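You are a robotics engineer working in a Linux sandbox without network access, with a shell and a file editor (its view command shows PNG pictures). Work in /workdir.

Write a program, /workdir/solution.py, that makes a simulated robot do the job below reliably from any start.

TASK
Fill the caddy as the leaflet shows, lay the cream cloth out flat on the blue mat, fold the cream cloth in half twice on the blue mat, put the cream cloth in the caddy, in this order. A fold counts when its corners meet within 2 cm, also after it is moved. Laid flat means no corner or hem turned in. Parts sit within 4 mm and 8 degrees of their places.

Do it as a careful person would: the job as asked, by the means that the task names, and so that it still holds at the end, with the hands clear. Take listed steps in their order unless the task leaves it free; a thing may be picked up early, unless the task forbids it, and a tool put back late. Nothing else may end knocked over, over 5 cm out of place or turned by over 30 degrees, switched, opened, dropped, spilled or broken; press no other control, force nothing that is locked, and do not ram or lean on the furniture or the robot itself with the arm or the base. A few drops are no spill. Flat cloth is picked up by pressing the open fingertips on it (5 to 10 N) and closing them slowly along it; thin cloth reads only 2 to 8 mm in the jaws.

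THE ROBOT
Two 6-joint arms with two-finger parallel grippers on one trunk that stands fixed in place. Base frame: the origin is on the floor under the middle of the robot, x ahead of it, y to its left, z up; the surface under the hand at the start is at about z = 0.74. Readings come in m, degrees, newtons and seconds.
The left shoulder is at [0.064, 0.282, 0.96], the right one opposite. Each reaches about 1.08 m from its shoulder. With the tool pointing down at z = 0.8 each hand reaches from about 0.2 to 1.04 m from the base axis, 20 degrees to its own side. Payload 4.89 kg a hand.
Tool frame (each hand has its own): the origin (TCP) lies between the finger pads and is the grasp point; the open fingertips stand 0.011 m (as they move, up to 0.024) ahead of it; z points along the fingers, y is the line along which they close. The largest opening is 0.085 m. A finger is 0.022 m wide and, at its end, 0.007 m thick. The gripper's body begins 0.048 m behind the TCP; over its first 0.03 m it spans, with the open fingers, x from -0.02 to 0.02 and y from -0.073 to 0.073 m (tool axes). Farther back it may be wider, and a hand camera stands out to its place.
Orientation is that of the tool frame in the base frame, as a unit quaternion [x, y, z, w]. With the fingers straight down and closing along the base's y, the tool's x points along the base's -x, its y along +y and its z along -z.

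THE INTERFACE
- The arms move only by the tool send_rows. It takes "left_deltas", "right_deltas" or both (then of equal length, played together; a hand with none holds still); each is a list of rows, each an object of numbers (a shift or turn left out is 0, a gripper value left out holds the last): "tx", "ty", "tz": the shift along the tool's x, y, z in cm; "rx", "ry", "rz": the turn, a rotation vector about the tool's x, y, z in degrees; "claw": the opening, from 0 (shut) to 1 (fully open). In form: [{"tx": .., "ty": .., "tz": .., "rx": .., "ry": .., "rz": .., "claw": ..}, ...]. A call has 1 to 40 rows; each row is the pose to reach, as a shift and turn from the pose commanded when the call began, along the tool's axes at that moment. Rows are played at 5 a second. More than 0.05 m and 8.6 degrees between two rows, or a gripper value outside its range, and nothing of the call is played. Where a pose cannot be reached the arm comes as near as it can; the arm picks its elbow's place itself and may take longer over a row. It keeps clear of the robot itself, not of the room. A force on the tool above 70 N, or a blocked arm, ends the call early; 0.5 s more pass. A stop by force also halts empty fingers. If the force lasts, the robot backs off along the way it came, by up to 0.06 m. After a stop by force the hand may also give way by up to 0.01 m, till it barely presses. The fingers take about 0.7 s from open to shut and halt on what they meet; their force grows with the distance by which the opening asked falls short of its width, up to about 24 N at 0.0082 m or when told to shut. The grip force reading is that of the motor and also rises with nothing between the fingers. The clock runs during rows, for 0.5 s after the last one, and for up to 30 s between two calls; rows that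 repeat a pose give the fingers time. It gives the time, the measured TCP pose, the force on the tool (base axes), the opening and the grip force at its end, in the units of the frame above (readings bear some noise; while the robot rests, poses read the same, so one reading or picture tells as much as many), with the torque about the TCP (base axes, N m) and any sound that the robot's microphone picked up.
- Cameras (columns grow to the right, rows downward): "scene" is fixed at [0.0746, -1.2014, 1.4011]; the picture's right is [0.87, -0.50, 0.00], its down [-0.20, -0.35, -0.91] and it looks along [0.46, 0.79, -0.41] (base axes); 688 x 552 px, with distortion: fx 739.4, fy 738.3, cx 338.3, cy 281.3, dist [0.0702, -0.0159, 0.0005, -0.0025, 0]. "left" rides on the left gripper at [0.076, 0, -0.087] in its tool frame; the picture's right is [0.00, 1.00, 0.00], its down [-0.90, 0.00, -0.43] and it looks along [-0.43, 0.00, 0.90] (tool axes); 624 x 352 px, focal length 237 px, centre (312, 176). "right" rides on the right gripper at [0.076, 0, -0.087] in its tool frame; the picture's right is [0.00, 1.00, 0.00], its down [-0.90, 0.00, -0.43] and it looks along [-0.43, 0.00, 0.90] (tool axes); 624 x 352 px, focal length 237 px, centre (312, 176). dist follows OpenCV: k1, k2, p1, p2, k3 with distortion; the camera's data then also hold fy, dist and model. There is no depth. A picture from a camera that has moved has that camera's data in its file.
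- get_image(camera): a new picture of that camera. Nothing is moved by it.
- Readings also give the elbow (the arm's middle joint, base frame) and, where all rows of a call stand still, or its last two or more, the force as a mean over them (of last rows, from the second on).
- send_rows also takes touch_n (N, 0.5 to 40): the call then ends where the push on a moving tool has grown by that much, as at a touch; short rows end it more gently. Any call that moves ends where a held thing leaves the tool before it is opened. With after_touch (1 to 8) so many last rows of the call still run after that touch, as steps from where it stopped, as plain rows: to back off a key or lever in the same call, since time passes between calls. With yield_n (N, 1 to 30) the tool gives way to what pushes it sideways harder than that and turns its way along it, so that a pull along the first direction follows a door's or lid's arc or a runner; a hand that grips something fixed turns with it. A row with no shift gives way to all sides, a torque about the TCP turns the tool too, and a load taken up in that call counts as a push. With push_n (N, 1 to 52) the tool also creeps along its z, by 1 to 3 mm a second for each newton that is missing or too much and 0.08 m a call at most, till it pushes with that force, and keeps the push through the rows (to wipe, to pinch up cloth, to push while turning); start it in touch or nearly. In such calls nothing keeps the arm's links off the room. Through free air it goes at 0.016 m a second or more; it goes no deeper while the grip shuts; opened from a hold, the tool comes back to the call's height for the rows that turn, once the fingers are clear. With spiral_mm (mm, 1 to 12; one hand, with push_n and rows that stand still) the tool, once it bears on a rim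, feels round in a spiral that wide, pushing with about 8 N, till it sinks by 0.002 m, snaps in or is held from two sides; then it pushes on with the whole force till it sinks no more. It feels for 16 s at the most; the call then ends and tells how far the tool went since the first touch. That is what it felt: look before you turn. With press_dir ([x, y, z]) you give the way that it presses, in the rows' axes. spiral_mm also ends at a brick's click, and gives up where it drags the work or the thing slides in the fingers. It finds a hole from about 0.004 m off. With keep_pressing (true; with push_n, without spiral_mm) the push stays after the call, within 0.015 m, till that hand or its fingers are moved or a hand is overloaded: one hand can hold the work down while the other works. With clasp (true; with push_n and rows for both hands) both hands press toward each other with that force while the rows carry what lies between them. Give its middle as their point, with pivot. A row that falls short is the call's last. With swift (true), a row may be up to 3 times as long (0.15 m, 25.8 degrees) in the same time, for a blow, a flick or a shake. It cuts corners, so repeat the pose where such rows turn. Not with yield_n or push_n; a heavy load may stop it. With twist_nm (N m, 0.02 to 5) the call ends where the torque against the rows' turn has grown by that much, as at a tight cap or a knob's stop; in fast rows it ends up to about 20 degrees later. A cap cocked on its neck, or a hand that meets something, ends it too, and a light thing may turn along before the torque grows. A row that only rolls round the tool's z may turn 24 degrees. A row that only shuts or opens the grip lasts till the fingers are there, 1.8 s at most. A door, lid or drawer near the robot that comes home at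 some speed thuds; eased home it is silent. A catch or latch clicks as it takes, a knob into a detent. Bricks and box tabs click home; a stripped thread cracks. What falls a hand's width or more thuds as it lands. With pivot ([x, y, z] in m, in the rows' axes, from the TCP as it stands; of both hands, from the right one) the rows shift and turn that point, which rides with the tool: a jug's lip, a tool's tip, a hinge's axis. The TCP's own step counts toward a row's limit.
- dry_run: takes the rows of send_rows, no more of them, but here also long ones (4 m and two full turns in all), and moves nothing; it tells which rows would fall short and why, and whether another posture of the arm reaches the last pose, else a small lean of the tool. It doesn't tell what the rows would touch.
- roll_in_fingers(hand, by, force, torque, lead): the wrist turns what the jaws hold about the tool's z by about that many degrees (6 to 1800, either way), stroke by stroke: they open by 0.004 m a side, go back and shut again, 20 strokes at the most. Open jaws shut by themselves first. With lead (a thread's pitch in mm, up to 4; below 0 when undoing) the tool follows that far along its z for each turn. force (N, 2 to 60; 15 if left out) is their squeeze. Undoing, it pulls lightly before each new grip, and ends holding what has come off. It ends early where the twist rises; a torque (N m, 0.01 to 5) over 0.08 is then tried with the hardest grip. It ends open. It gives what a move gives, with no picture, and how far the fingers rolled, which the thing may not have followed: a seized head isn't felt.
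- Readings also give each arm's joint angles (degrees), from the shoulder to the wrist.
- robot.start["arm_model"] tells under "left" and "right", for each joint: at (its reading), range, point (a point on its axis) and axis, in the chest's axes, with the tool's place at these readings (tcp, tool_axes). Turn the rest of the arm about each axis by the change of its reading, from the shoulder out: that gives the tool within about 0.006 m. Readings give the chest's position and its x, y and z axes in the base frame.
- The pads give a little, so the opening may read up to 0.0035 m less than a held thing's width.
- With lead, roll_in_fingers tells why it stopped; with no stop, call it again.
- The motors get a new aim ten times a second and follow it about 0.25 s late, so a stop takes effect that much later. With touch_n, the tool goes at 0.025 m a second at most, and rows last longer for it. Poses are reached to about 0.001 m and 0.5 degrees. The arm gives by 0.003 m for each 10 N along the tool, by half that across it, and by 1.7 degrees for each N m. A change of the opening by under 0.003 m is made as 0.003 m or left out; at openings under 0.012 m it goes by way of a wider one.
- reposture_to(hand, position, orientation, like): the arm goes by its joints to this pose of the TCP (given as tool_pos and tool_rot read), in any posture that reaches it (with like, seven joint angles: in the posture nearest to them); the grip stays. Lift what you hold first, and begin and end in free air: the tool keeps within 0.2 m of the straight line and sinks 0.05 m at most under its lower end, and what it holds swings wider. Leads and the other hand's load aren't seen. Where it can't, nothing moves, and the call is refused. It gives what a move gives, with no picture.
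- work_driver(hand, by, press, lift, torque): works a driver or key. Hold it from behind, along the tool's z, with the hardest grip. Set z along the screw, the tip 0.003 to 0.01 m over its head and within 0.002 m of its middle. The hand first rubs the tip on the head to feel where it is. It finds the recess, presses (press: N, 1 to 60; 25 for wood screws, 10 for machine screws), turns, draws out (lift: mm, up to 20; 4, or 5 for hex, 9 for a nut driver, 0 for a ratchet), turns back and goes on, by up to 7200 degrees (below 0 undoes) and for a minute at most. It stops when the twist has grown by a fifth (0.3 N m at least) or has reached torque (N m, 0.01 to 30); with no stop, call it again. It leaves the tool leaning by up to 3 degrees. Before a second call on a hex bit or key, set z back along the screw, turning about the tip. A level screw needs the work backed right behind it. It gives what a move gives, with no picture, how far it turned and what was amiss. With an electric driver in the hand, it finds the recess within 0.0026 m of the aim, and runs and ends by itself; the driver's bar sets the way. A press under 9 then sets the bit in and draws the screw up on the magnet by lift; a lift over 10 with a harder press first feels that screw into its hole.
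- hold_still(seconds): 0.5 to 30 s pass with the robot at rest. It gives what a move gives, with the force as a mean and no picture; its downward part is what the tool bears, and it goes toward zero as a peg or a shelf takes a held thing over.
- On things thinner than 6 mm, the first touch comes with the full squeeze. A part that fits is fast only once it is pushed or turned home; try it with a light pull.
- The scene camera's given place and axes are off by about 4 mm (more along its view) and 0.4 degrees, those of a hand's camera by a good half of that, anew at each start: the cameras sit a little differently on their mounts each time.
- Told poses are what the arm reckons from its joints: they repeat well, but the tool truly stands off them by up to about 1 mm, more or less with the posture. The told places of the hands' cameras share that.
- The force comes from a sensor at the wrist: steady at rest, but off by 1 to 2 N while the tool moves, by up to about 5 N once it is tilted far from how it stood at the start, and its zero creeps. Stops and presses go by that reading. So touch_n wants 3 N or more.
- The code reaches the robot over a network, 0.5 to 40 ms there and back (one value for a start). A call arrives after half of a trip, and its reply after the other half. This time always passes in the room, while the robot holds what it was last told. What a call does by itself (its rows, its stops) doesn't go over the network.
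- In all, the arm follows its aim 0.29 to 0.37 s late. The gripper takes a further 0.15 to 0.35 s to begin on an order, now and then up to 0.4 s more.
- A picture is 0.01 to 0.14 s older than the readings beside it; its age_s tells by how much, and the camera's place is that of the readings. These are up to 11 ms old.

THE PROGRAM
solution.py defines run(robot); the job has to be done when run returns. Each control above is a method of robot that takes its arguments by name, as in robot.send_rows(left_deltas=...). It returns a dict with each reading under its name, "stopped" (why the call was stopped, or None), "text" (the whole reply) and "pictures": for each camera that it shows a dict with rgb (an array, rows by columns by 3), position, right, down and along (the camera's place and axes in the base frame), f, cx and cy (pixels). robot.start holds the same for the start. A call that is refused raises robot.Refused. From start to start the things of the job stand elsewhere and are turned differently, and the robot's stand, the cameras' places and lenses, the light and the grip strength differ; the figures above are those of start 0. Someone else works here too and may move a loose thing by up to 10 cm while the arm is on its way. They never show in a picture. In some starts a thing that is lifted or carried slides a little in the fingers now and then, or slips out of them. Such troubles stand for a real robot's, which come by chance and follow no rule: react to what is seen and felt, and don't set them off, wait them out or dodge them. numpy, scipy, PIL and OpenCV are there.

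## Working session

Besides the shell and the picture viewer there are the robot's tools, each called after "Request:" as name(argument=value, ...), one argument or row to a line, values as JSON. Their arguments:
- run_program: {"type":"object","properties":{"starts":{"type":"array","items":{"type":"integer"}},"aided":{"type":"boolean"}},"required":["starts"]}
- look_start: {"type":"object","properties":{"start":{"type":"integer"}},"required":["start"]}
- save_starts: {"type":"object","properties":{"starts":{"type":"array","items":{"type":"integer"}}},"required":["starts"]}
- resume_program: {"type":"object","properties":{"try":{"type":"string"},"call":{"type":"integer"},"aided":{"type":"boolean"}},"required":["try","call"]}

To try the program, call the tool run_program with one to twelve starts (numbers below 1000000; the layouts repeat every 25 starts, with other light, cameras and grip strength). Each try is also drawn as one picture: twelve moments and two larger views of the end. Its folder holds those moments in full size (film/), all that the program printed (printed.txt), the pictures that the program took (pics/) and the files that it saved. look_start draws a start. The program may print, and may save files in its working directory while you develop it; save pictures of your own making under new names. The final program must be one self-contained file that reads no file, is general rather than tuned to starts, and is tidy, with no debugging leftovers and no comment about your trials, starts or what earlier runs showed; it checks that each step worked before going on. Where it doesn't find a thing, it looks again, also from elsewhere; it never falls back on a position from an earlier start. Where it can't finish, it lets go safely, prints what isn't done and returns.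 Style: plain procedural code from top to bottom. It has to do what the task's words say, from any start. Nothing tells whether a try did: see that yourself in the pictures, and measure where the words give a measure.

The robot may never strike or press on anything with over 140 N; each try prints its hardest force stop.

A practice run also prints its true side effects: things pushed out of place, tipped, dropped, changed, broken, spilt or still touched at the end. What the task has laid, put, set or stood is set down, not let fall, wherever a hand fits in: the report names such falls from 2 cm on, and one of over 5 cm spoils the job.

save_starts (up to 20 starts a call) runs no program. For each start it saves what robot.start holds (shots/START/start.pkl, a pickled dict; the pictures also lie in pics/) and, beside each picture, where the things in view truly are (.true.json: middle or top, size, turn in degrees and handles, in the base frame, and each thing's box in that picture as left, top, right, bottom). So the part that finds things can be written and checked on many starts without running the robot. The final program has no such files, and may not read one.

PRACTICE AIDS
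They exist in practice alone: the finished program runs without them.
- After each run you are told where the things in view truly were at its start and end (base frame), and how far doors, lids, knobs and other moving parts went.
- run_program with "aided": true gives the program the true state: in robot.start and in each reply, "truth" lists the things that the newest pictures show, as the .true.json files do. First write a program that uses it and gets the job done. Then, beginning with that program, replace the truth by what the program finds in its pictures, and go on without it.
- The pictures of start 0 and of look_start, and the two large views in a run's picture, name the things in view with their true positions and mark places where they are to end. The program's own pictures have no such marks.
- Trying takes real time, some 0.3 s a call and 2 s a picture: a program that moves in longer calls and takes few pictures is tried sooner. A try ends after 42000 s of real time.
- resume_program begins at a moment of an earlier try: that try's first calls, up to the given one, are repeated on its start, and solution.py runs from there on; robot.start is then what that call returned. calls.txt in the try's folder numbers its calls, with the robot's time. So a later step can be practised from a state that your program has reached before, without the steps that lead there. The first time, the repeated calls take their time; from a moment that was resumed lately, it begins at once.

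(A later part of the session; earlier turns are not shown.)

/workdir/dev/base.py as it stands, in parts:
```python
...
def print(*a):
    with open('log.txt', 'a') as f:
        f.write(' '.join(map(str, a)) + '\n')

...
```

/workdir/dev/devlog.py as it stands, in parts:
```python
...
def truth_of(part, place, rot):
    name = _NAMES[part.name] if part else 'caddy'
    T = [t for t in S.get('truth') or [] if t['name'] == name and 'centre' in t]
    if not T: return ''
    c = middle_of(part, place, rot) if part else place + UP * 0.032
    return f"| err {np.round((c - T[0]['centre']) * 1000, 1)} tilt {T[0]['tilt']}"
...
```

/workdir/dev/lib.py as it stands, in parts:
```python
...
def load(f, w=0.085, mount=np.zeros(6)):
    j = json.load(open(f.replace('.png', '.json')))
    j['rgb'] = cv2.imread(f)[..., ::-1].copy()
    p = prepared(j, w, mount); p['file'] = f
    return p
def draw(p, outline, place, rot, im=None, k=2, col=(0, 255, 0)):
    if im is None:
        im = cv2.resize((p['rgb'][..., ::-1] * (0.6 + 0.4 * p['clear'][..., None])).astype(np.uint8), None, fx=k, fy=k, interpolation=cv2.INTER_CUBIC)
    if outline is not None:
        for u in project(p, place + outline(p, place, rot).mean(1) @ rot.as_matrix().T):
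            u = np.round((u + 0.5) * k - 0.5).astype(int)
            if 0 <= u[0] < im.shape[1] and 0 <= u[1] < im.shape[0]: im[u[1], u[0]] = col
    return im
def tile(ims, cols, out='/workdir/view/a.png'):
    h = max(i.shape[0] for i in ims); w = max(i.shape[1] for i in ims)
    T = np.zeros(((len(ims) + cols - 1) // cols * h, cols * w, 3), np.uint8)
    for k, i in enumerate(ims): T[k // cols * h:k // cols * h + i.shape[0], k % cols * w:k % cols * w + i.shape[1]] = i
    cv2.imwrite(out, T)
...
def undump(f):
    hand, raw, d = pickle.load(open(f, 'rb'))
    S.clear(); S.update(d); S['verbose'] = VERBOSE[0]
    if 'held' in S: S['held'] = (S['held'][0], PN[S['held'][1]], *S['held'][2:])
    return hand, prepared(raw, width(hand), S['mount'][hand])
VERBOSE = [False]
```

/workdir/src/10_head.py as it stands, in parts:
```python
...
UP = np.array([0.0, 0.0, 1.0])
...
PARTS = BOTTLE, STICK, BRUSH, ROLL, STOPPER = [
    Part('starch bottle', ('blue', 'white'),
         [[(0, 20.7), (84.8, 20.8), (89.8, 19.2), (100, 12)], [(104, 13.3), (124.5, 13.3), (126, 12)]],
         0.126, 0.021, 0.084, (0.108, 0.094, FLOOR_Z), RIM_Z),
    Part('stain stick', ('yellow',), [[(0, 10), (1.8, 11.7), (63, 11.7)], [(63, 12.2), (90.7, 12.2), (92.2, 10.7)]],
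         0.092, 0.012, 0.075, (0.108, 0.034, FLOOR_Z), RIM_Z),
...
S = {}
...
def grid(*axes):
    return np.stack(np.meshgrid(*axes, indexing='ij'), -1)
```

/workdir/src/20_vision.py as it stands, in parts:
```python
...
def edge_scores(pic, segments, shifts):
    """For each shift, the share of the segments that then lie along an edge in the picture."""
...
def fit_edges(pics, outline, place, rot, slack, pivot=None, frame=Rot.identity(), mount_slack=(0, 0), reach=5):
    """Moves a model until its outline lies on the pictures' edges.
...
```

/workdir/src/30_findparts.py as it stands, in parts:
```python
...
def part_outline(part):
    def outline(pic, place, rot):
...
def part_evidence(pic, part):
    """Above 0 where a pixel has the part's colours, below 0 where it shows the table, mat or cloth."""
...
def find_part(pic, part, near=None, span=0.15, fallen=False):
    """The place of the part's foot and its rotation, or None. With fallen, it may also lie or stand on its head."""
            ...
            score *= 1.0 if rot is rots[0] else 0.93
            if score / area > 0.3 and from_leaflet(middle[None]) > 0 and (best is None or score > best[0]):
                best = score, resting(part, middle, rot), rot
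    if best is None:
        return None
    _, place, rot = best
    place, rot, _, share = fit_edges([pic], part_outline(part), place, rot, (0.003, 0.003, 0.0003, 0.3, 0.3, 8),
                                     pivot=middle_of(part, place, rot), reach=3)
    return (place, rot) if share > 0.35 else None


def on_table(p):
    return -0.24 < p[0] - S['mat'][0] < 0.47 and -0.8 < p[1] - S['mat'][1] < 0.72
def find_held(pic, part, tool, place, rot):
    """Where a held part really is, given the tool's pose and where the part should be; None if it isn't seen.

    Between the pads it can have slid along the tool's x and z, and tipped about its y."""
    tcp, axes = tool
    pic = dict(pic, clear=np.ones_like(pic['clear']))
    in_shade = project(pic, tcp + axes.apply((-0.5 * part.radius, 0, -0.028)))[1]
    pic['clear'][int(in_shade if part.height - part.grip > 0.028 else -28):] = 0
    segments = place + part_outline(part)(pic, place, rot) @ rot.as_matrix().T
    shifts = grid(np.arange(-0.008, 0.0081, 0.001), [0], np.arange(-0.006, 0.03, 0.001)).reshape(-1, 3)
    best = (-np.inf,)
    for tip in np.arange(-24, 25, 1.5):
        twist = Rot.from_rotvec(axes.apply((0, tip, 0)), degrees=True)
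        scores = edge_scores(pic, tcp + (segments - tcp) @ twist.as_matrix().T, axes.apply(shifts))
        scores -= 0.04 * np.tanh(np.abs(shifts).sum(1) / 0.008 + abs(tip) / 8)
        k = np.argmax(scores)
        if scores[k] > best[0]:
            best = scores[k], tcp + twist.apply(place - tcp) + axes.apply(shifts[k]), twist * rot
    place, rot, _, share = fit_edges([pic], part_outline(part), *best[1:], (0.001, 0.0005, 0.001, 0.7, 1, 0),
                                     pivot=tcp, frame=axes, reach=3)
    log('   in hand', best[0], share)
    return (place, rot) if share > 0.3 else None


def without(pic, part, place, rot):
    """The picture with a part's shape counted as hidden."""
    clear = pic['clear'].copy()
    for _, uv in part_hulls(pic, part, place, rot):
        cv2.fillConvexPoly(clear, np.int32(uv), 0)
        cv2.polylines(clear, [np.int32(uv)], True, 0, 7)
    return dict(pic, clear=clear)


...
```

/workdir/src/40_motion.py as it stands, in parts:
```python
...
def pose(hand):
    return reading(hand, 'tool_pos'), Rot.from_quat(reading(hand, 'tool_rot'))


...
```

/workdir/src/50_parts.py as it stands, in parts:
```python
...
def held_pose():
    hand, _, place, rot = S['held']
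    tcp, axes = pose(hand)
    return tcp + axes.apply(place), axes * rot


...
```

```bash
cd /workdir; cat >> dev/devlog.py <<'E'
def restore(robot, f):
    import pickle, glob
    d = pickle.load(open(sorted(glob.glob('/workdir/runs/' + f))[-1], 'rb'))[2]
    S.clear(); S.update(d); S.update(robot=robot, now=robot.start)
    if 'held' in S: S['held'] = (S['held'][0], {p.name: p for p in PARTS}[S['held'][1]], *S['held'][2:])
E
awk '$2>221 && $2<228' runs/031_start2/calls.txt; ls runs/031_start2/d03[0-6]*; sed -n 14,26p runs/031_start16/log.txt | cut -c1-150;  grep -B1 -A3 "PART lint" runs/031_start7/log.txt | cut -c1-150; ls runs/031_start7/d03[0-3]*
cat > dev/t12.py <<'E'
exec(open('/workdir/dev/lib.py').read())
ims=[]
for f in sys.argv[1:]:
    hand,p=undump(f); 
    if 'held' in S:
        part=S['held'][1]; r=find_held(p,part,pose(hand),*held_pose()); im=draw(p,part_outline(part),*held_pose(),k=2,col=(0,0,255))
    else:
        part=PARTS[S['filled']]; r=find_part(p,part,near=S.get('lost_at'),fallen=True); im=draw(p,None,0,0)
        e=part_evidence(p,part)[200:-200,200:-200]; im[:176,:312]=cv2.resize(np.uint8(127+127*np.clip(e,-1,1)),(312,176))[...,None]
    if r: draw(p,part_outline(part),*r,im=im); print(f,r[0],r[1].apply(UP),truth_of(part,*r))
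    ims.append(cv2.resize(im,None,fx=.75,fy=.75,interpolation=cv2.INTER_AREA))
tile(ims,2)
E
python3 dev/t12.py $(ls runs/031_start7/d*pick_up* | sed -n 7p) $(ls runs/031_start16/d*held* | sed -n 2p)
```

```text
121 221.5 s send_rows
122 221.5 s get_image
123 223.7 s send_rows
124 225.5 s send_rows
125 227.3 s send_rows
runs/031_start2/d030_pick_up.pkl
runs/031_start2/d031_look_at_held.pkl
runs/031_start2/d032_pick_up.pkl
runs/031_start2/d033_look_at_held.pkl
runs/031_start2/d034_look_at_held.pkl
runs/031_start2/d035_look_at_held.pkl
runs/031_start2/d036_look_at_held.pkl
  64.5    in hand 0.3932 0.5773
  64.5   held [ 0.4433  2.0714 -6.7743] [0.0277 0.0291 0.9992] | err [ 1.4  4.7 -7.1] tilt 0
  67.8   set [-0.0002 -0.0003 -0.006 ]
  70.2   grip right [ 0.6245 -0.135   0.828 ] z [ 0.  0. -1.] yaw 45 room 0.1757
  74.1   close [ 0.624  -0.1374  0.7441] shift [-0.0006 -0.0024  0.0001] axis [-0.0006 -0.0006  1.    ] | err [-1.1 -0.5  0.1] tilt 0
  81.0   width 0.0396 41.2
  81.0   carry 0.02
  85.6    in hand 0.3998 0.5464
  85.6   held [-0.6201  3.5111 -9.4505] [0.0006 0.0511 0.9987] | err [-0.2  5.6 -9.3] tilt 1
  85.6   caddy [0.1616 0.1858 0.    ] 0.8632 | err [-0.4 -0.3  0. ] tilt 0
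  89.7   down True 0.02125 [ 0.2  2.5 -1.3] [ 0.    0.05 -0.02]
  91.6   push [-0.0004  0.0021  0.0035] [ 0.4  1.5 -1.7] [ 0.05  0.07 -0.01]
  93.5   push [-0.0003  0.0029 -0.0085] [ 0.6  1.8 10.2] [-0.17  0.13  0.  ]
 188.9   in | err [ 0.1 -0.5  0. ] tilt 0
 188.9 PART lint roll
 188.9   grip left [0.7329 0.1695 0.82  ] z [ 0.  0. -1.] yaw 45 room 0.0962
 192.8 TROUBLE the lint roll is no longer there [array([0.7332, 0.1687, 0.8897]), array([ 0.7683, -0.5224,  0.9197])]
 199.3   saw lint roll [0.7322 0.1696 0.7401] [0.004  0.0015 1.    ]
runs/031_start7/d030_pick_up.pkl
runs/031_start7/d031_search.pkl
runs/031_start7/d032_pick_up.pkl
runs/031_start7/d033_search.pkl
runs/031_start16/d018_look_at_held.pkl [ 0.6428 -0.4467  0.7808] [0.0006 0.0511 0.9987] | err [-0.2  5.6 -9.3] tilt 1
```

View /workdir/view/a.png

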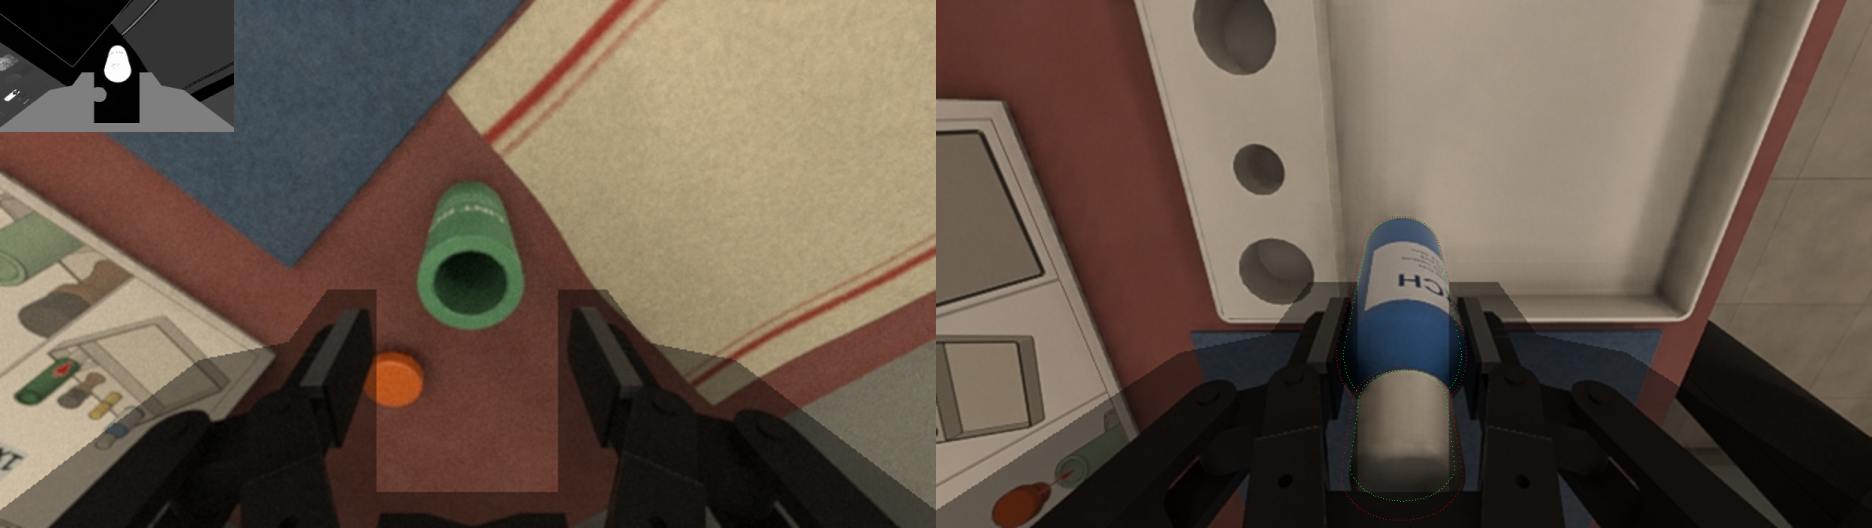

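```bash
cd /workdir; python3 - <<'E'
f='src/30_findparts.py'; s=open(f).read()
a=s.index("    segments = place + part_outline(part)(pic, place, rot)"); b=s.index("def without")
s=s[:a]+'''    outline = part_outline(part)
    kept = fit_edges([pic], outline, place, rot, (0.0005, 0.0005, 0.0002, 0.3, 0.2, 0), pivot=tcp, frame=axes, reach=2)
    segments = outline(pic, *kept[:2])
    foot = kept[0] + segments[segments[..., 2].max(1) < 0.004] @ kept[1].as_matrix().T
    log('   foot', edge_scores(pic, foot, np.zeros((1, 3)))[0] if len(foot) else 0, kept[3])
    if kept[3] > 0.35 and (len(foot) < 5 or edge_scores(pic, foot, np.zeros((1, 3)))[0] > 0.3):
        return kept[:2]
    segments = place + outline(pic, place, rot) @ rot.as_matrix().T
    shifts = grid(np.arange(-0.008, 0.0081, 0.001), [0], np.arange(-0.006, 0.03, 0.001)).reshape(-1, 3)
    best = (-np.inf,)
    for tip in np.arange(-24, 25, 1.5):
        twist = Rot.from_rotvec(axes.apply((0, tip, 0)), degrees=True)
        scores = edge_scores(pic, tcp + (segments - tcp) @ twist.as_matrix().T, axes.apply(shifts))
        scores -= 0.06 * np.tanh(np.abs(shifts) @ (200, 0, 60) + abs(tip) / 10)
        k = np.argmax(scores)
        if scores[k] > best[0]:
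            best = scores[k], tcp + twist.apply(place - tcp) + axes.apply(shifts[k]), twist * rot
    place, rot, _, share = fit_edges([pic], outline, *best[1:], (0.001, 0.0005, 0.001, 0.7, 1, 0),
                                     pivot=tcp, frame=axes, reach=3)
    log('   SLID in hand', best[0], share)
    return (place, rot) if share > 0.3 else None


'''+s[b:]
s=s.replace("    return (place, rot) if share > 0.35 else None\n\n\ndef on_table","    log('   fit', part.name, best[0], share, rot.apply(UP))  # DEV\n    return (place, rot) if share > 0.35 else None\n\n\ndef on_table")
open(f,'w').write(s)
E
cat > dev/t13.py <<'E'
exec(open('/workdir/dev/lib.py').read())
L=[]
_log=log
def log(*a): L.append(a)
for d in sys.argv[1:]:
    seen=set()
    for f in sorted(glob.glob(d+'/d*held*')):
        hand,raw,dd=pickle.load(open(f,'rb')); key=(hand,dd['held'][1])
        if key in seen: continue
        seen.add(key); hand,p=undump(f); part=S['held'][1]; L.clear(); r=find_held(p,part,pose(hand),*held_pose())
        print(f"{hand[0]}{part.name[:7]}:{L[0][1]:.2f}/{L[0][2]:.2f}{'*' if len(L)>1 else ''}",end=' ')
    print()
E
python3 dev/t13.py runs/031_start{1,2,3,7,15,16}; python3 - <<'E'
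exec(open('/workdir/dev/lib.py').read())
VERBOSE[0]=True
hand,p=undump('runs/031_start7/d030_pick_up.pkl'); print(find_part(p,ROLL,near=S['lost_at'],fallen=True),find_part(p,ROLL,near=S['lost_at']))
E
```

```text
lstarch :0.77/0.64 rstarch :0.89/0.78 lstain s:0.92/0.49 rstain s:0.94/0.65 lclothes:0.73/0.51 rclothes:0.94/0.68 llint ro:0.76/0.61 rlint ro:0.88/0.55 
lstarch :0.78/0.85 rstarch :0.87/0.84 lstain s:0.93/0.72 rstain s:0.94/0.65 lclothes:0.73/0.55 rclothes:0.93/0.69 llint ro:0.72/0.74 rlint ro:0.90/0.64 
lstarch :0.77/0.76 rstarch :0.84/0.55 lstain s:0.92/0.59 rstain s:0.92/0.47 lclothes:0.69/0.57 rclothes:0.96/0.67 llint ro:0.79/0.60 rlint ro:0.94/0.43 
lstarch :0.68/0.62 rstarch :0.86/0.57 lstain s:0.92/0.43 rstain s:0.94/0.60 lclothes:0.66/0.35 rclothes:0.94/0.76 llint ro:0.75/0.51 rlint ro:0.90/0.56 
lstarch :0.79/0.86 rstarch :0.89/0.71 lstain s:0.94/0.55 rstain s:0.93/0.65 lclothes:0.73/0.48 rclothes:0.96/0.74 llint ro:0.72/0.56 rlint ro:0.93/0.50 
lstarch :0.77/0.86 rstarch :0.86/0.69 lstain s:0.92/0.72 rstain s:0.91/0.64 lclothes:0.65/0.35* rclothes:0.94/0.63 llint ro:0.75/0.56 rlint ro:0.88/0.51 
 192.8    fit lint roll 4841 0.3118 [ 0.0053 -0.001   1.    ]
 192.8    fit lint roll 4841 0.3118 [ 0.0053 -0.001   1.    ]
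None None
```

```bash
cd /workdir; ls; ls src dev runs | head -150
```

```text
dev
pics
runs
shots
solution.py
src
start0
view
dev:
base.py
build.py
colstat.py
crop.py
devlog.py
e1.py
e10.py
e11.py
e12.py
e13.py
e14.py
e15.py
e16.py
e17.py
e18.py
e19.py
e2.py
e20.py
e21.py
e3.py
e4.py
e5.py
e6.py
e7.py
e8.py
e9.py
last.sh
lib.py
mk.sh
pic.py
sheet.py
t1.py
t10.py
t11.py
t12.py
t13.py
t2.py
t3.py
t4.py
t5.py
t6.py
t7.py
t8.py
t9.py
vs.py

runs:
003_start0
004_start10
005_start10
006_start10
007_start10
007_start35
007_start60
007_start85
008_start10
009_start10
009_start35
009_start60
009_start85
010_start10
010_start110
010_start135
010_start35
010_start60
010_start85
011_start10
011_start110
011_start135
011_start35
011_start60
011_start85
012_start10
012_start12
012_start19
012_start6
012_start7
013_start10
013_start110
013_start135
013_start35
013_start60
013_start85
014_start135
015_start135
016_start135
017_start135
018_start135
019_start135
020_start135
021_start10
021_start110
021_start135
021_start35
021_start60
021_start85
022_start10
023_start10
024_start10
025_start10
026_start10
027_start0
027_start1
027_start2
027_start23
027_start5
027_start6
028_start13
028_start21
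028_start24
029_start0
029_start21
029_start3
029_start5
030_start0
030_start21
030_start3
030_start5
031_start1
031_start15
031_start16
031_start18
031_start2
031_start3
031_start6
031_start7

src:
10_head.py
20_vision.py
30_findparts.py
35_findcloth.py
40_motion.py
50_parts.py
90_run.py
```

```bash
cd /workdir; cat src/10_head.py src/20_vision.py
```

```text
"""Fills the ironing caddy, lays the cloth flat on the mat, folds it twice and puts it in the caddy."""
from collections import namedtuple

import cv2
import numpy as np
from scipy.optimize import least_squares
from scipy.spatial.transform import Rotation as Rot

UP = np.array([0.0, 0.0, 1.0])
TABLE_Z, MAT_Z = 0.740, 0.744
MAT_HALF = np.array([0.18, 0.21])
CLOTH_SIZE = np.array([0.282, 0.340])
LEAFLET_HALF, LEAFLET_SLOPE = 0.21, np.array([0.45, 0.0, 0.893])
FULL_OPEN = 0.085
HANDS = {'left': 1, 'right': -1}

# The caddy, from the middle of its underside.
CADDY_HALF = np.array([0.15, 0.13])
RIM_Z, FLOOR_Z, PEG_Z = 0.035, 0.005, 0.0637
BIN_MIDDLE = np.array([-0.037, 0.0, FLOOR_Z])
BIN_HALF = np.array([0.107, 0.124])
HOLES = [((0.108, 0.094, RIM_Z), 0.022), ((0.108, 0.034, RIM_Z), 0.013), ((0.108, -0.028, RIM_Z), 0.018)]
PEG, PEG_RADIUS = np.array([0.111, -0.0914, 0.0]), 0.0153

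# A part is a body of revolution made of convex pieces, each a list of (height, radius) in mm.
# grip: height of the TCP on it; seat: its foot's place in the caddy; mouth: the height at which it enters.
Part = namedtuple('Part', 'name colours pieces height radius grip seat mouth')
PARTS = BOTTLE, STICK, BRUSH, ROLL, STOPPER = [
    Part('starch bottle', ('blue', 'white'),
         [[(0, 20.7), (84.8, 20.8), (89.8, 19.2), (100, 12)], [(104, 13.3), (124.5, 13.3), (126, 12)]],
         0.126, 0.021, 0.084, (0.108, 0.094, FLOOR_Z), RIM_Z),
    Part('stain stick', ('yellow',), [[(0, 10), (1.8, 11.7), (63, 11.7)], [(63, 12.2), (90.7, 12.2), (92.2, 10.7)]],
         0.092, 0.012, 0.075, (0.108, 0.034, FLOOR_Z), RIM_Z),
    Part('clothes brush', ('brown', 'dark'),
         [[(0, 13), (3.6, 16.5), (32, 16.5), (45, 11.7)], [(45, 11.7), (62, 11.7)],
          [(62, 11.7), (72.6, 17.8), (81.8, 17.8)], [(81.8, 17.2), (105.6, 20.4)]],
         0.106, 0.020, 0.085, (0.108, -0.028, FLOOR_Z), RIM_Z),
    Part('lint roll', ('green',), [[(0, 21.8), (100, 21.8)], [(99.5, 15.5), (99.6, 15.5)]],
         0.100, 0.022, 0.080, PEG + UP * FLOOR_Z, PEG_Z),
    Part('stopper', ('orange',), [[(0, 14), (14, 14)], [(14, 23.5), (23.5, 23.5), (25, 22)]],
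         0.025, 0.0235, 0.036, PEG + UP * (FLOOR_Z + 0.086), FLOOR_Z + 0.100),
]

# Means and spreads of log(red/green), log(blue/green) and log brightness relative to the table's.
COLOURS = {
    'table': ((0.42, -0.10, 0.0), (0.07, 0.07, 0.45)),
    'mat': ((-0.20, 0.18, 0.0), (0.06, 0.06, 0.45)),
    'cloth': ((0.05, -0.17, 0.6), (0.05, 0.05, 0.40)),
    'white': ((0.02, -0.06, 0.7), (0.05, 0.05, 0.40)),
    'dark': ((0.02, -0.05, -0.8), (0.07, 0.09, 0.55)),
    'blue': ((-0.50, 0.40, -0.2), (0.13, 0.10, 0.45)),
    'yellow': ((0.26, -1.35, -0.1), (0.10, 0.38, 0.50)),
    'brown': ((0.47, -0.46, -0.7), (0.10, 0.13, 0.40)),
    'green': ((-0.37, -0.30, -0.1), (0.10, 0.10, 0.60)),
    'orange': ((0.70, -0.80, 0.1), (0.12, 0.20, 0.45)),
}

# What the program has learnt so far: the robot, its last reply, the cameras' corrections, mat and caddy.
S = {}


class Trouble(Exception):
    """A step did not work; the message says how."""


# ---------------------------------------------------------------- geometry

def unit(v):
    v = np.asarray(v, float)
    return v / np.linalg.norm(v)


def at(xy, z):
    return np.array([xy[0], xy[1], z], float)


def turn(axis, degrees):
    return Rot.from_euler(axis, degrees, degrees=True)


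def down(yaw=0.0, lean=0.0, roll=0.0):
    """Fingers down, closing along y; lean points them toward +x, roll toward +y, then yaw turns all that."""
    return turn('z', yaw) * turn('x', roll) * turn('y', 180 - lean)


def ahead(opening):
    """How far the fingertips stand ahead of the TCP."""
    return 0.024 - 0.013 * (opening / FULL_OPEN) ** 2.6


def heading(v):
    return np.degrees(np.arctan2(v[1], v[0]))


def grid(*axes):
    return np.stack(np.meshgrid(*axes, indexing='ij'), -1)


# ---------------------------------------------------------------- pictures

def colour_maps(rgb):
    """For each colour, how likely each pixel is to have it. Table and mat tell the cast and the exposure."""
    logs = np.log(cv2.GaussianBlur(rgb, (0, 0), 0.8) + 4)
    tint = np.dstack([logs[..., 0] - logs[..., 1], logs[..., 2] - logs[..., 1], logs.mean(-1)])
    cast = np.vstack([tint[::3, ::3].reshape(-1, 3) - COLOURS[name][0] for name in ('table', 'mat')])
    cast = cast[np.hypot(cast[:, 0], cast[:, 1]) < 0.13]
    tint -= np.median(cast, 0) if len(cast) > 300 else (0, 0, 4.3)
    like = {name: (1 + (((tint - np.float32(mean)) / np.float32(spread)) ** 2).sum(-1) / 8) ** -5 / np.prod(spread)
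            for name, (mean, spread) in COLOURS.items()}
    total = sum(like.values()) + 0.02
    return {name: (value / total).astype(np.float32) for name, value in like.items()}, tint


def clear_of_fingers(pic, opening):
    """1 where the picture is not hidden by the hand's own fingers, else 0."""
    rows, columns = pic['rgb'].shape[:2]
    tip = np.array([0.011 - 0.076, opening / 2, ahead(opening) + 0.087])
    depth = tip @ (-0.43, 0, 0.90)
    u, v = pic['f'] * tip[1] / depth, pic['cy'] + pic['f'] * (tip @ (-0.90, 0, -0.43)) / depth
    mask = np.ones((rows, columns), np.float32)
    for side in (-1, 1):
        finger = [(u - 6, v - 9), (u + 26, v - 9), (u + 52, v + 26), (u + 112, v + 38), (columns / 2, rows - 12),
                  (columns / 2, rows), (0, rows), (0, rows - 24), (u - 6, rows - 24)]
        cv2.fillPoly(mask, [np.int32([(pic['cx'] + side * a, b) for a, b in finger])], 0)
    return mask


def prepared(raw, opening, mount):
    """A camera's picture with what is derived from it; mount corrects the camera's place and axes."""
    rgb = np.asarray(raw['rgb'], np.float32)
    pic = dict(rgb=rgb, f=raw['f'], cx=raw['cx'] - 0.5, cy=raw['cy'] - 0.5, position=np.array(raw['position']),
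               axes=Rot.from_matrix(np.array([raw['right'], raw['down'], raw['along']]).T).as_matrix())
    pic['smooth'] = cv2.GaussianBlur(rgb, (0, 0), 0.7)
    du, dv = (cv2.Sobel(pic['smooth'], -1, *order) / 8 for order in ((1, 0), (0, 1)))
    edges = np.dstack([(du * du - dv * dv).sum(-1), 2 * (du * dv).sum(-1)])
    pic['edges'] = cv2.GaussianBlur(edges / ((du * du + dv * dv).sum(-1, keepdims=True) + 30), (0, 0), 0.7)
    pic['maps'], pic['tint'] = colour_maps(rgb)
    pic['clear'] = clear_of_fingers(pic, opening)
    return remounted(pic, mount)


def remounted(pic, mount):
    return dict(pic, position=pic['position'] + pic['axes'] @ mount[:3],
                axes=pic['axes'] @ Rot.from_rotvec(mount[3:]).as_matrix())


def project(pic, points):
    d = (points - pic['position']) @ pic['axes']
    return d[..., :2] * (pic['f'] / np.maximum(d[..., 2:], 1e-3)) + (pic['cx'], pic['cy'])


def back_project(pic, uv, z):
    uv = np.asarray(uv, float)
    rays = np.concatenate([uv - (pic['cx'], pic['cy']), np.full_like(uv[..., :1], pic['f'])], -1) @ pic['axes'].T
    return pic['position'] + rays * (z - pic['position'][2]) / np.minimum(rays[..., 2:], -1e-3)


def sample(image, uv):
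    """The image's values at an array of pixel places with two leading axes; 0 outside the picture."""
    return cv2.remap(image, np.clip(uv, -9, 9999).astype(np.float32), None, cv2.INTER_LINEAR)


def edge_scores(pic, segments, shifts):
    """For each shift, the share of the segments that then lie along an edge in the picture."""
    ends = project(pic, segments)
    along = ends[:, 1] - ends[:, 0]
    u, v = (along / np.maximum(np.linalg.norm(along, axis=1, keepdims=True), 1e-6)).T
    edges = sample(pic['edges'] * pic['clear'][..., None], project(pic, segments.mean(1) + shifts[:, None]))
    return (edges[..., 0] * (v * v - u * u) - 2 * edges[..., 1] * u * v).mean(1)


def edge_offsets(pic, uv, normals, reach):
    """How far along its normal the clearest edge lies from each pixel place, and how far to trust it."""
    steps = np.arange(-reach - 1, reach + 1.1, 0.5)
    lines = uv[:, None] + normals[:, None] * steps[:, None]
    colours = sample(pic['smooth'], lines)
    change = np.linalg.norm(colours[:, 2:] - colours[:, :-2], axis=-1)
    best = 1 + np.argmax((change * np.exp(-0.5 * (steps[1:-1] / reach) ** 2))[:, 1:-1], 1)
    before, peak, after = (change[np.arange(len(uv)), best + k] for k in (-1, 0, 1))
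    offsets = steps[best + 1] + 0.25 * (before - after) / np.minimum(before - 2 * peak + after, -1e-6)
    seen = (sample(pic['clear'], lines).min(1) > 0.99) & (peak >= np.maximum(before, after))
    return np.where(seen, offsets, 0), np.clip(peak / 10, 0, 1) * seen


def fit_edges(pics, outline, place, rot, slack, pivot=None, frame=Rot.identity(), mount_slack=(0, 0), reach=5):
    """Moves a model until its outline lies on the pictures' edges.

    outline(pic, place, rot) gives short segments in the model's own axes. slack holds the shifts (m) and
    turns (degrees) to be expected along the frame's axes, mount_slack those of the camera on its mount.
    Gives the place, the rotation, the camera's correction and the share of the outline that fits."""
    scale = np.r_[slack[:3], np.radians(slack[3:]), [mount_slack[0]] * 3, [np.radians(mount_slack[1])] * 3]
    pivot = place if pivot is None else pivot

    def moved(x):
        step = x * scale
        twist = Rot.from_rotvec(frame.apply(step[3:6]))
        return pivot + twist.apply(place - pivot) + frame.apply(step[:3]), twist * rot, step[6:]

    def misses(x):
        p, r, mount = moved(x)
        return np.concatenate([((project(remounted(pic, mount), p + r.apply(points)) - uv) * normals).sum(1)
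                               for pic, points, uv, normals in found])

    x, trust = np.zeros(12), np.zeros(0)
    for width in (reach, (reach + 2) / 2, 2, 2):
        p, r, mount = moved(x)
        found, trusts = [], []
        for pic in pics:
            view = remounted(pic, mount)
            segments = outline(view, p, r)
            ends = project(view, p + segments @ r.as_matrix().T)
            along = ends[:, 1] - ends[:, 0]
            normals = along[:, ::-1] * (1, -1) / np.maximum(np.linalg.norm(along, axis=1, keepdims=True), 1e-6)
            offsets, sure = edge_offsets(view, ends.mean(1), normals, width)
            shown = sample(view['clear'], ends.mean(1)[None])[0] > 0.99
            found.append((pic, segments.mean(1)[shown], (ends.mean(1) + normals * offsets[:, None])[shown],
                          normals[shown]))
            trusts.append(sure[shown])
        trust = np.concatenate(trusts)
        if trust.sum() < 10:
            return place, rot, np.zeros(6), 0.0
        for _ in range(3):
            weights = np.sqrt(trust / (1 + (misses(x) / (0.25 * width)) ** 2))
            x = least_squares(lambda y: np.r_[misses(y) * weights, y], x, method='lm', max_nfev=40).x
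    return *moved(x), float(np.mean((np.abs(misses(x)) < 1) & (trust > 0.2)))


# ---------------------------------------------------------------- finding the mat, the leaflet and the caddy

def segments_of(points):
    return np.stack([points[:-1], points[1:]], 1)


def circle(middle, radius, count=48):
    angles = np.linspace(0, 2 * np.pi, count + 1)
    return np.asarray(middle) + radius * np.stack([np.cos(angles), np.sin(angles), 0 * angles], 1)


def rectangle_sides(half, z, inset):
    """The four sides as (outward normal, points along it)."""
    sides = []
    for k in (0, 1):
        for sign in (-1, 1):
            normal, along = np.eye(3)[k] * sign, np.eye(3)[1 - k]
            run = np.linspace(inset - half[1 - k], half[1 - k] - inset, 40)
            sides.append((normal, normal * half[k] + along * run[:, None] + UP * z))
    return sides


def best_match(pic, evidence, points, wanted, places, yaws):
    """The place and yaw at which the evidence (-1 to 1) under the points best agrees with what is wanted."""
    evidence = cv2.GaussianBlur(evidence * pic['clear'], (0, 0), 1.0)
    scores = np.array([sample(evidence, project(pic, places[:, None] + turn('z', yaw).apply(points))) @ wanted
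                       for yaw in yaws]) / np.abs(wanted).sum()
    k, i = np.unravel_index(np.argmax(scores), scores.shape)
    return places[i], turn('z', yaws[k]), scores[k, i]


def border_points(half, z, gap):
    sides = rectangle_sides(half, z, 0.015)
    inner, outer = (np.vstack([run[::4] + normal * shift for normal, run in sides]) for shift in (-gap, gap))
    return np.vstack([inner, outer]), np.r_[np.ones(len(inner)), -np.ones(len(outer))]


def mat_outline(pic, place, rot):
    return np.vstack([segments_of(run) for _, run in rectangle_sides(MAT_HALF, 0, 0.01)])


def find_mat(pic):
    """The middle of the mat's top, or None."""
    places = grid(np.arange(0.45, 0.95, 0.004), np.arange(-0.35, 0.3, 0.004), [MAT_Z]).reshape(-1, 3)
    place, rot, score = best_match(pic, 2 * pic['maps']['mat'] - 1, *border_points(MAT_HALF, 0, 0.005), places, [0])
    place, _, _, share = fit_edges([pic], mat_outline, place, rot, (0.005, 0.005, 0, 0, 0, 0))
    return place if score > 0.4 and share > 0.4 else None


def find_leaflet(pic):
    """The middle of the leaflet's lower edge and its rotation, or None."""
    up_the_face = LEAFLET_SLOPE * np.linspace(0.01, 0.15, 8)[:, None]
    lower, sides = np.outer(np.linspace(-0.2, 0.2, 21), (0, 1, 0)), []
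    for sign in (-1, 1):
        sides.append([up_the_face + (0, sign * (LEAFLET_HALF + gap), 0) for gap in (-0.006, 0.01)])
    inner = np.vstack([lower + LEAFLET_SLOPE * 0.006] + [side[0] for side in sides])
    outer = np.vstack([lower - (0.008, 0, 0)] + [side[1] for side in sides])
    places = at(S['mat'], TABLE_Z) + grid(np.arange(0.16, 0.36, 0.004), np.arange(-0.35, 0.25, 0.006), [0]).reshape(-1, 3)
    evidence = 1 - 2 * (pic['maps']['table'] + pic['maps']['mat'])
    place, rot, score = best_match(pic, evidence, np.vstack([inner, outer]),
                                   np.r_[np.ones(len(inner)), -np.ones(len(outer))], places, np.arange(-30, 31, 2))
    return (place, rot) if score > 0.4 else None


def from_leaflet(points):
    """How far the nearest of the points is from the leaflet and its stand; below 0 inside."""
    place, rot = S['leaflet']
    x, y, z = rot.inv().apply(points - place).T
    return np.max([z * LEAFLET_SLOPE[0] - x * LEAFLET_SLOPE[2], np.abs(y) - LEAFLET_HALF, z - 0.265], 0).min()


def caddy_outline(pic, place, rot):
    """The rims of the empty holes, the bare peg, and the walls' edges that stand out against the table."""
    eye = rot.inv().apply(pic['position'] - place)
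    lines = [circle(middle, radius) for middle, radius in HOLES[S['filled']:]]
    if S['filled'] <= len(HOLES):
        lines.append(circle(PEG + UP * PEG_Z, 0.011))
        toward = (eye - PEG) * (1, 1, 0)
        if np.linalg.norm(toward) > 0.04:
            spread = np.degrees(np.arccos(PEG_RADIUS / np.linalg.norm(toward)))
            lines += [PEG + turn('z', angle).apply(unit(toward)) * PEG_RADIUS + np.outer(np.linspace(0.025, 0.057, 13), UP)
                      for angle in (-spread, spread)]
    lines += [run - UP * RIM_Z * (normal @ (eye - run[0]) > 0)
              for normal, run in rectangle_sides(CADDY_HALF + 0.0002, RIM_Z, 0.015)]
    return np.vstack([segments_of(line) for line in lines])


def find_caddy(pic, near, span, yaws):
    """The caddy's place and rotation within span of a point, or None."""
    points, wanted = border_points(CADDY_HALF, RIM_Z, 0.006)
    evidence = 1 - 2 * (pic['maps']['table'] + pic['maps']['mat'])
    place, rot = at(near, TABLE_Z), turn('z', np.mean(yaws))
    for step, reach, turns in ((0.006, span, yaws), (0.002, 0.008, None)):
        steps = np.arange(-reach, reach + 1e-6, step)
        turns = heading(rot.apply((1, 0, 0))) + np.arange(-3, 4) if turns is None else turns
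        place, rot, score = best_match(pic, evidence, points, wanted, place + grid(steps, steps, [0]).reshape(-1, 3),
                                       turns)
    place, rot, _, share = fit_edges([pic], caddy_outline, place, rot, (0.005, 0.005, 0, 0, 0, 2), reach=7)
    return (place, rot) if score > 0.2 and share > 0.55 else None
```

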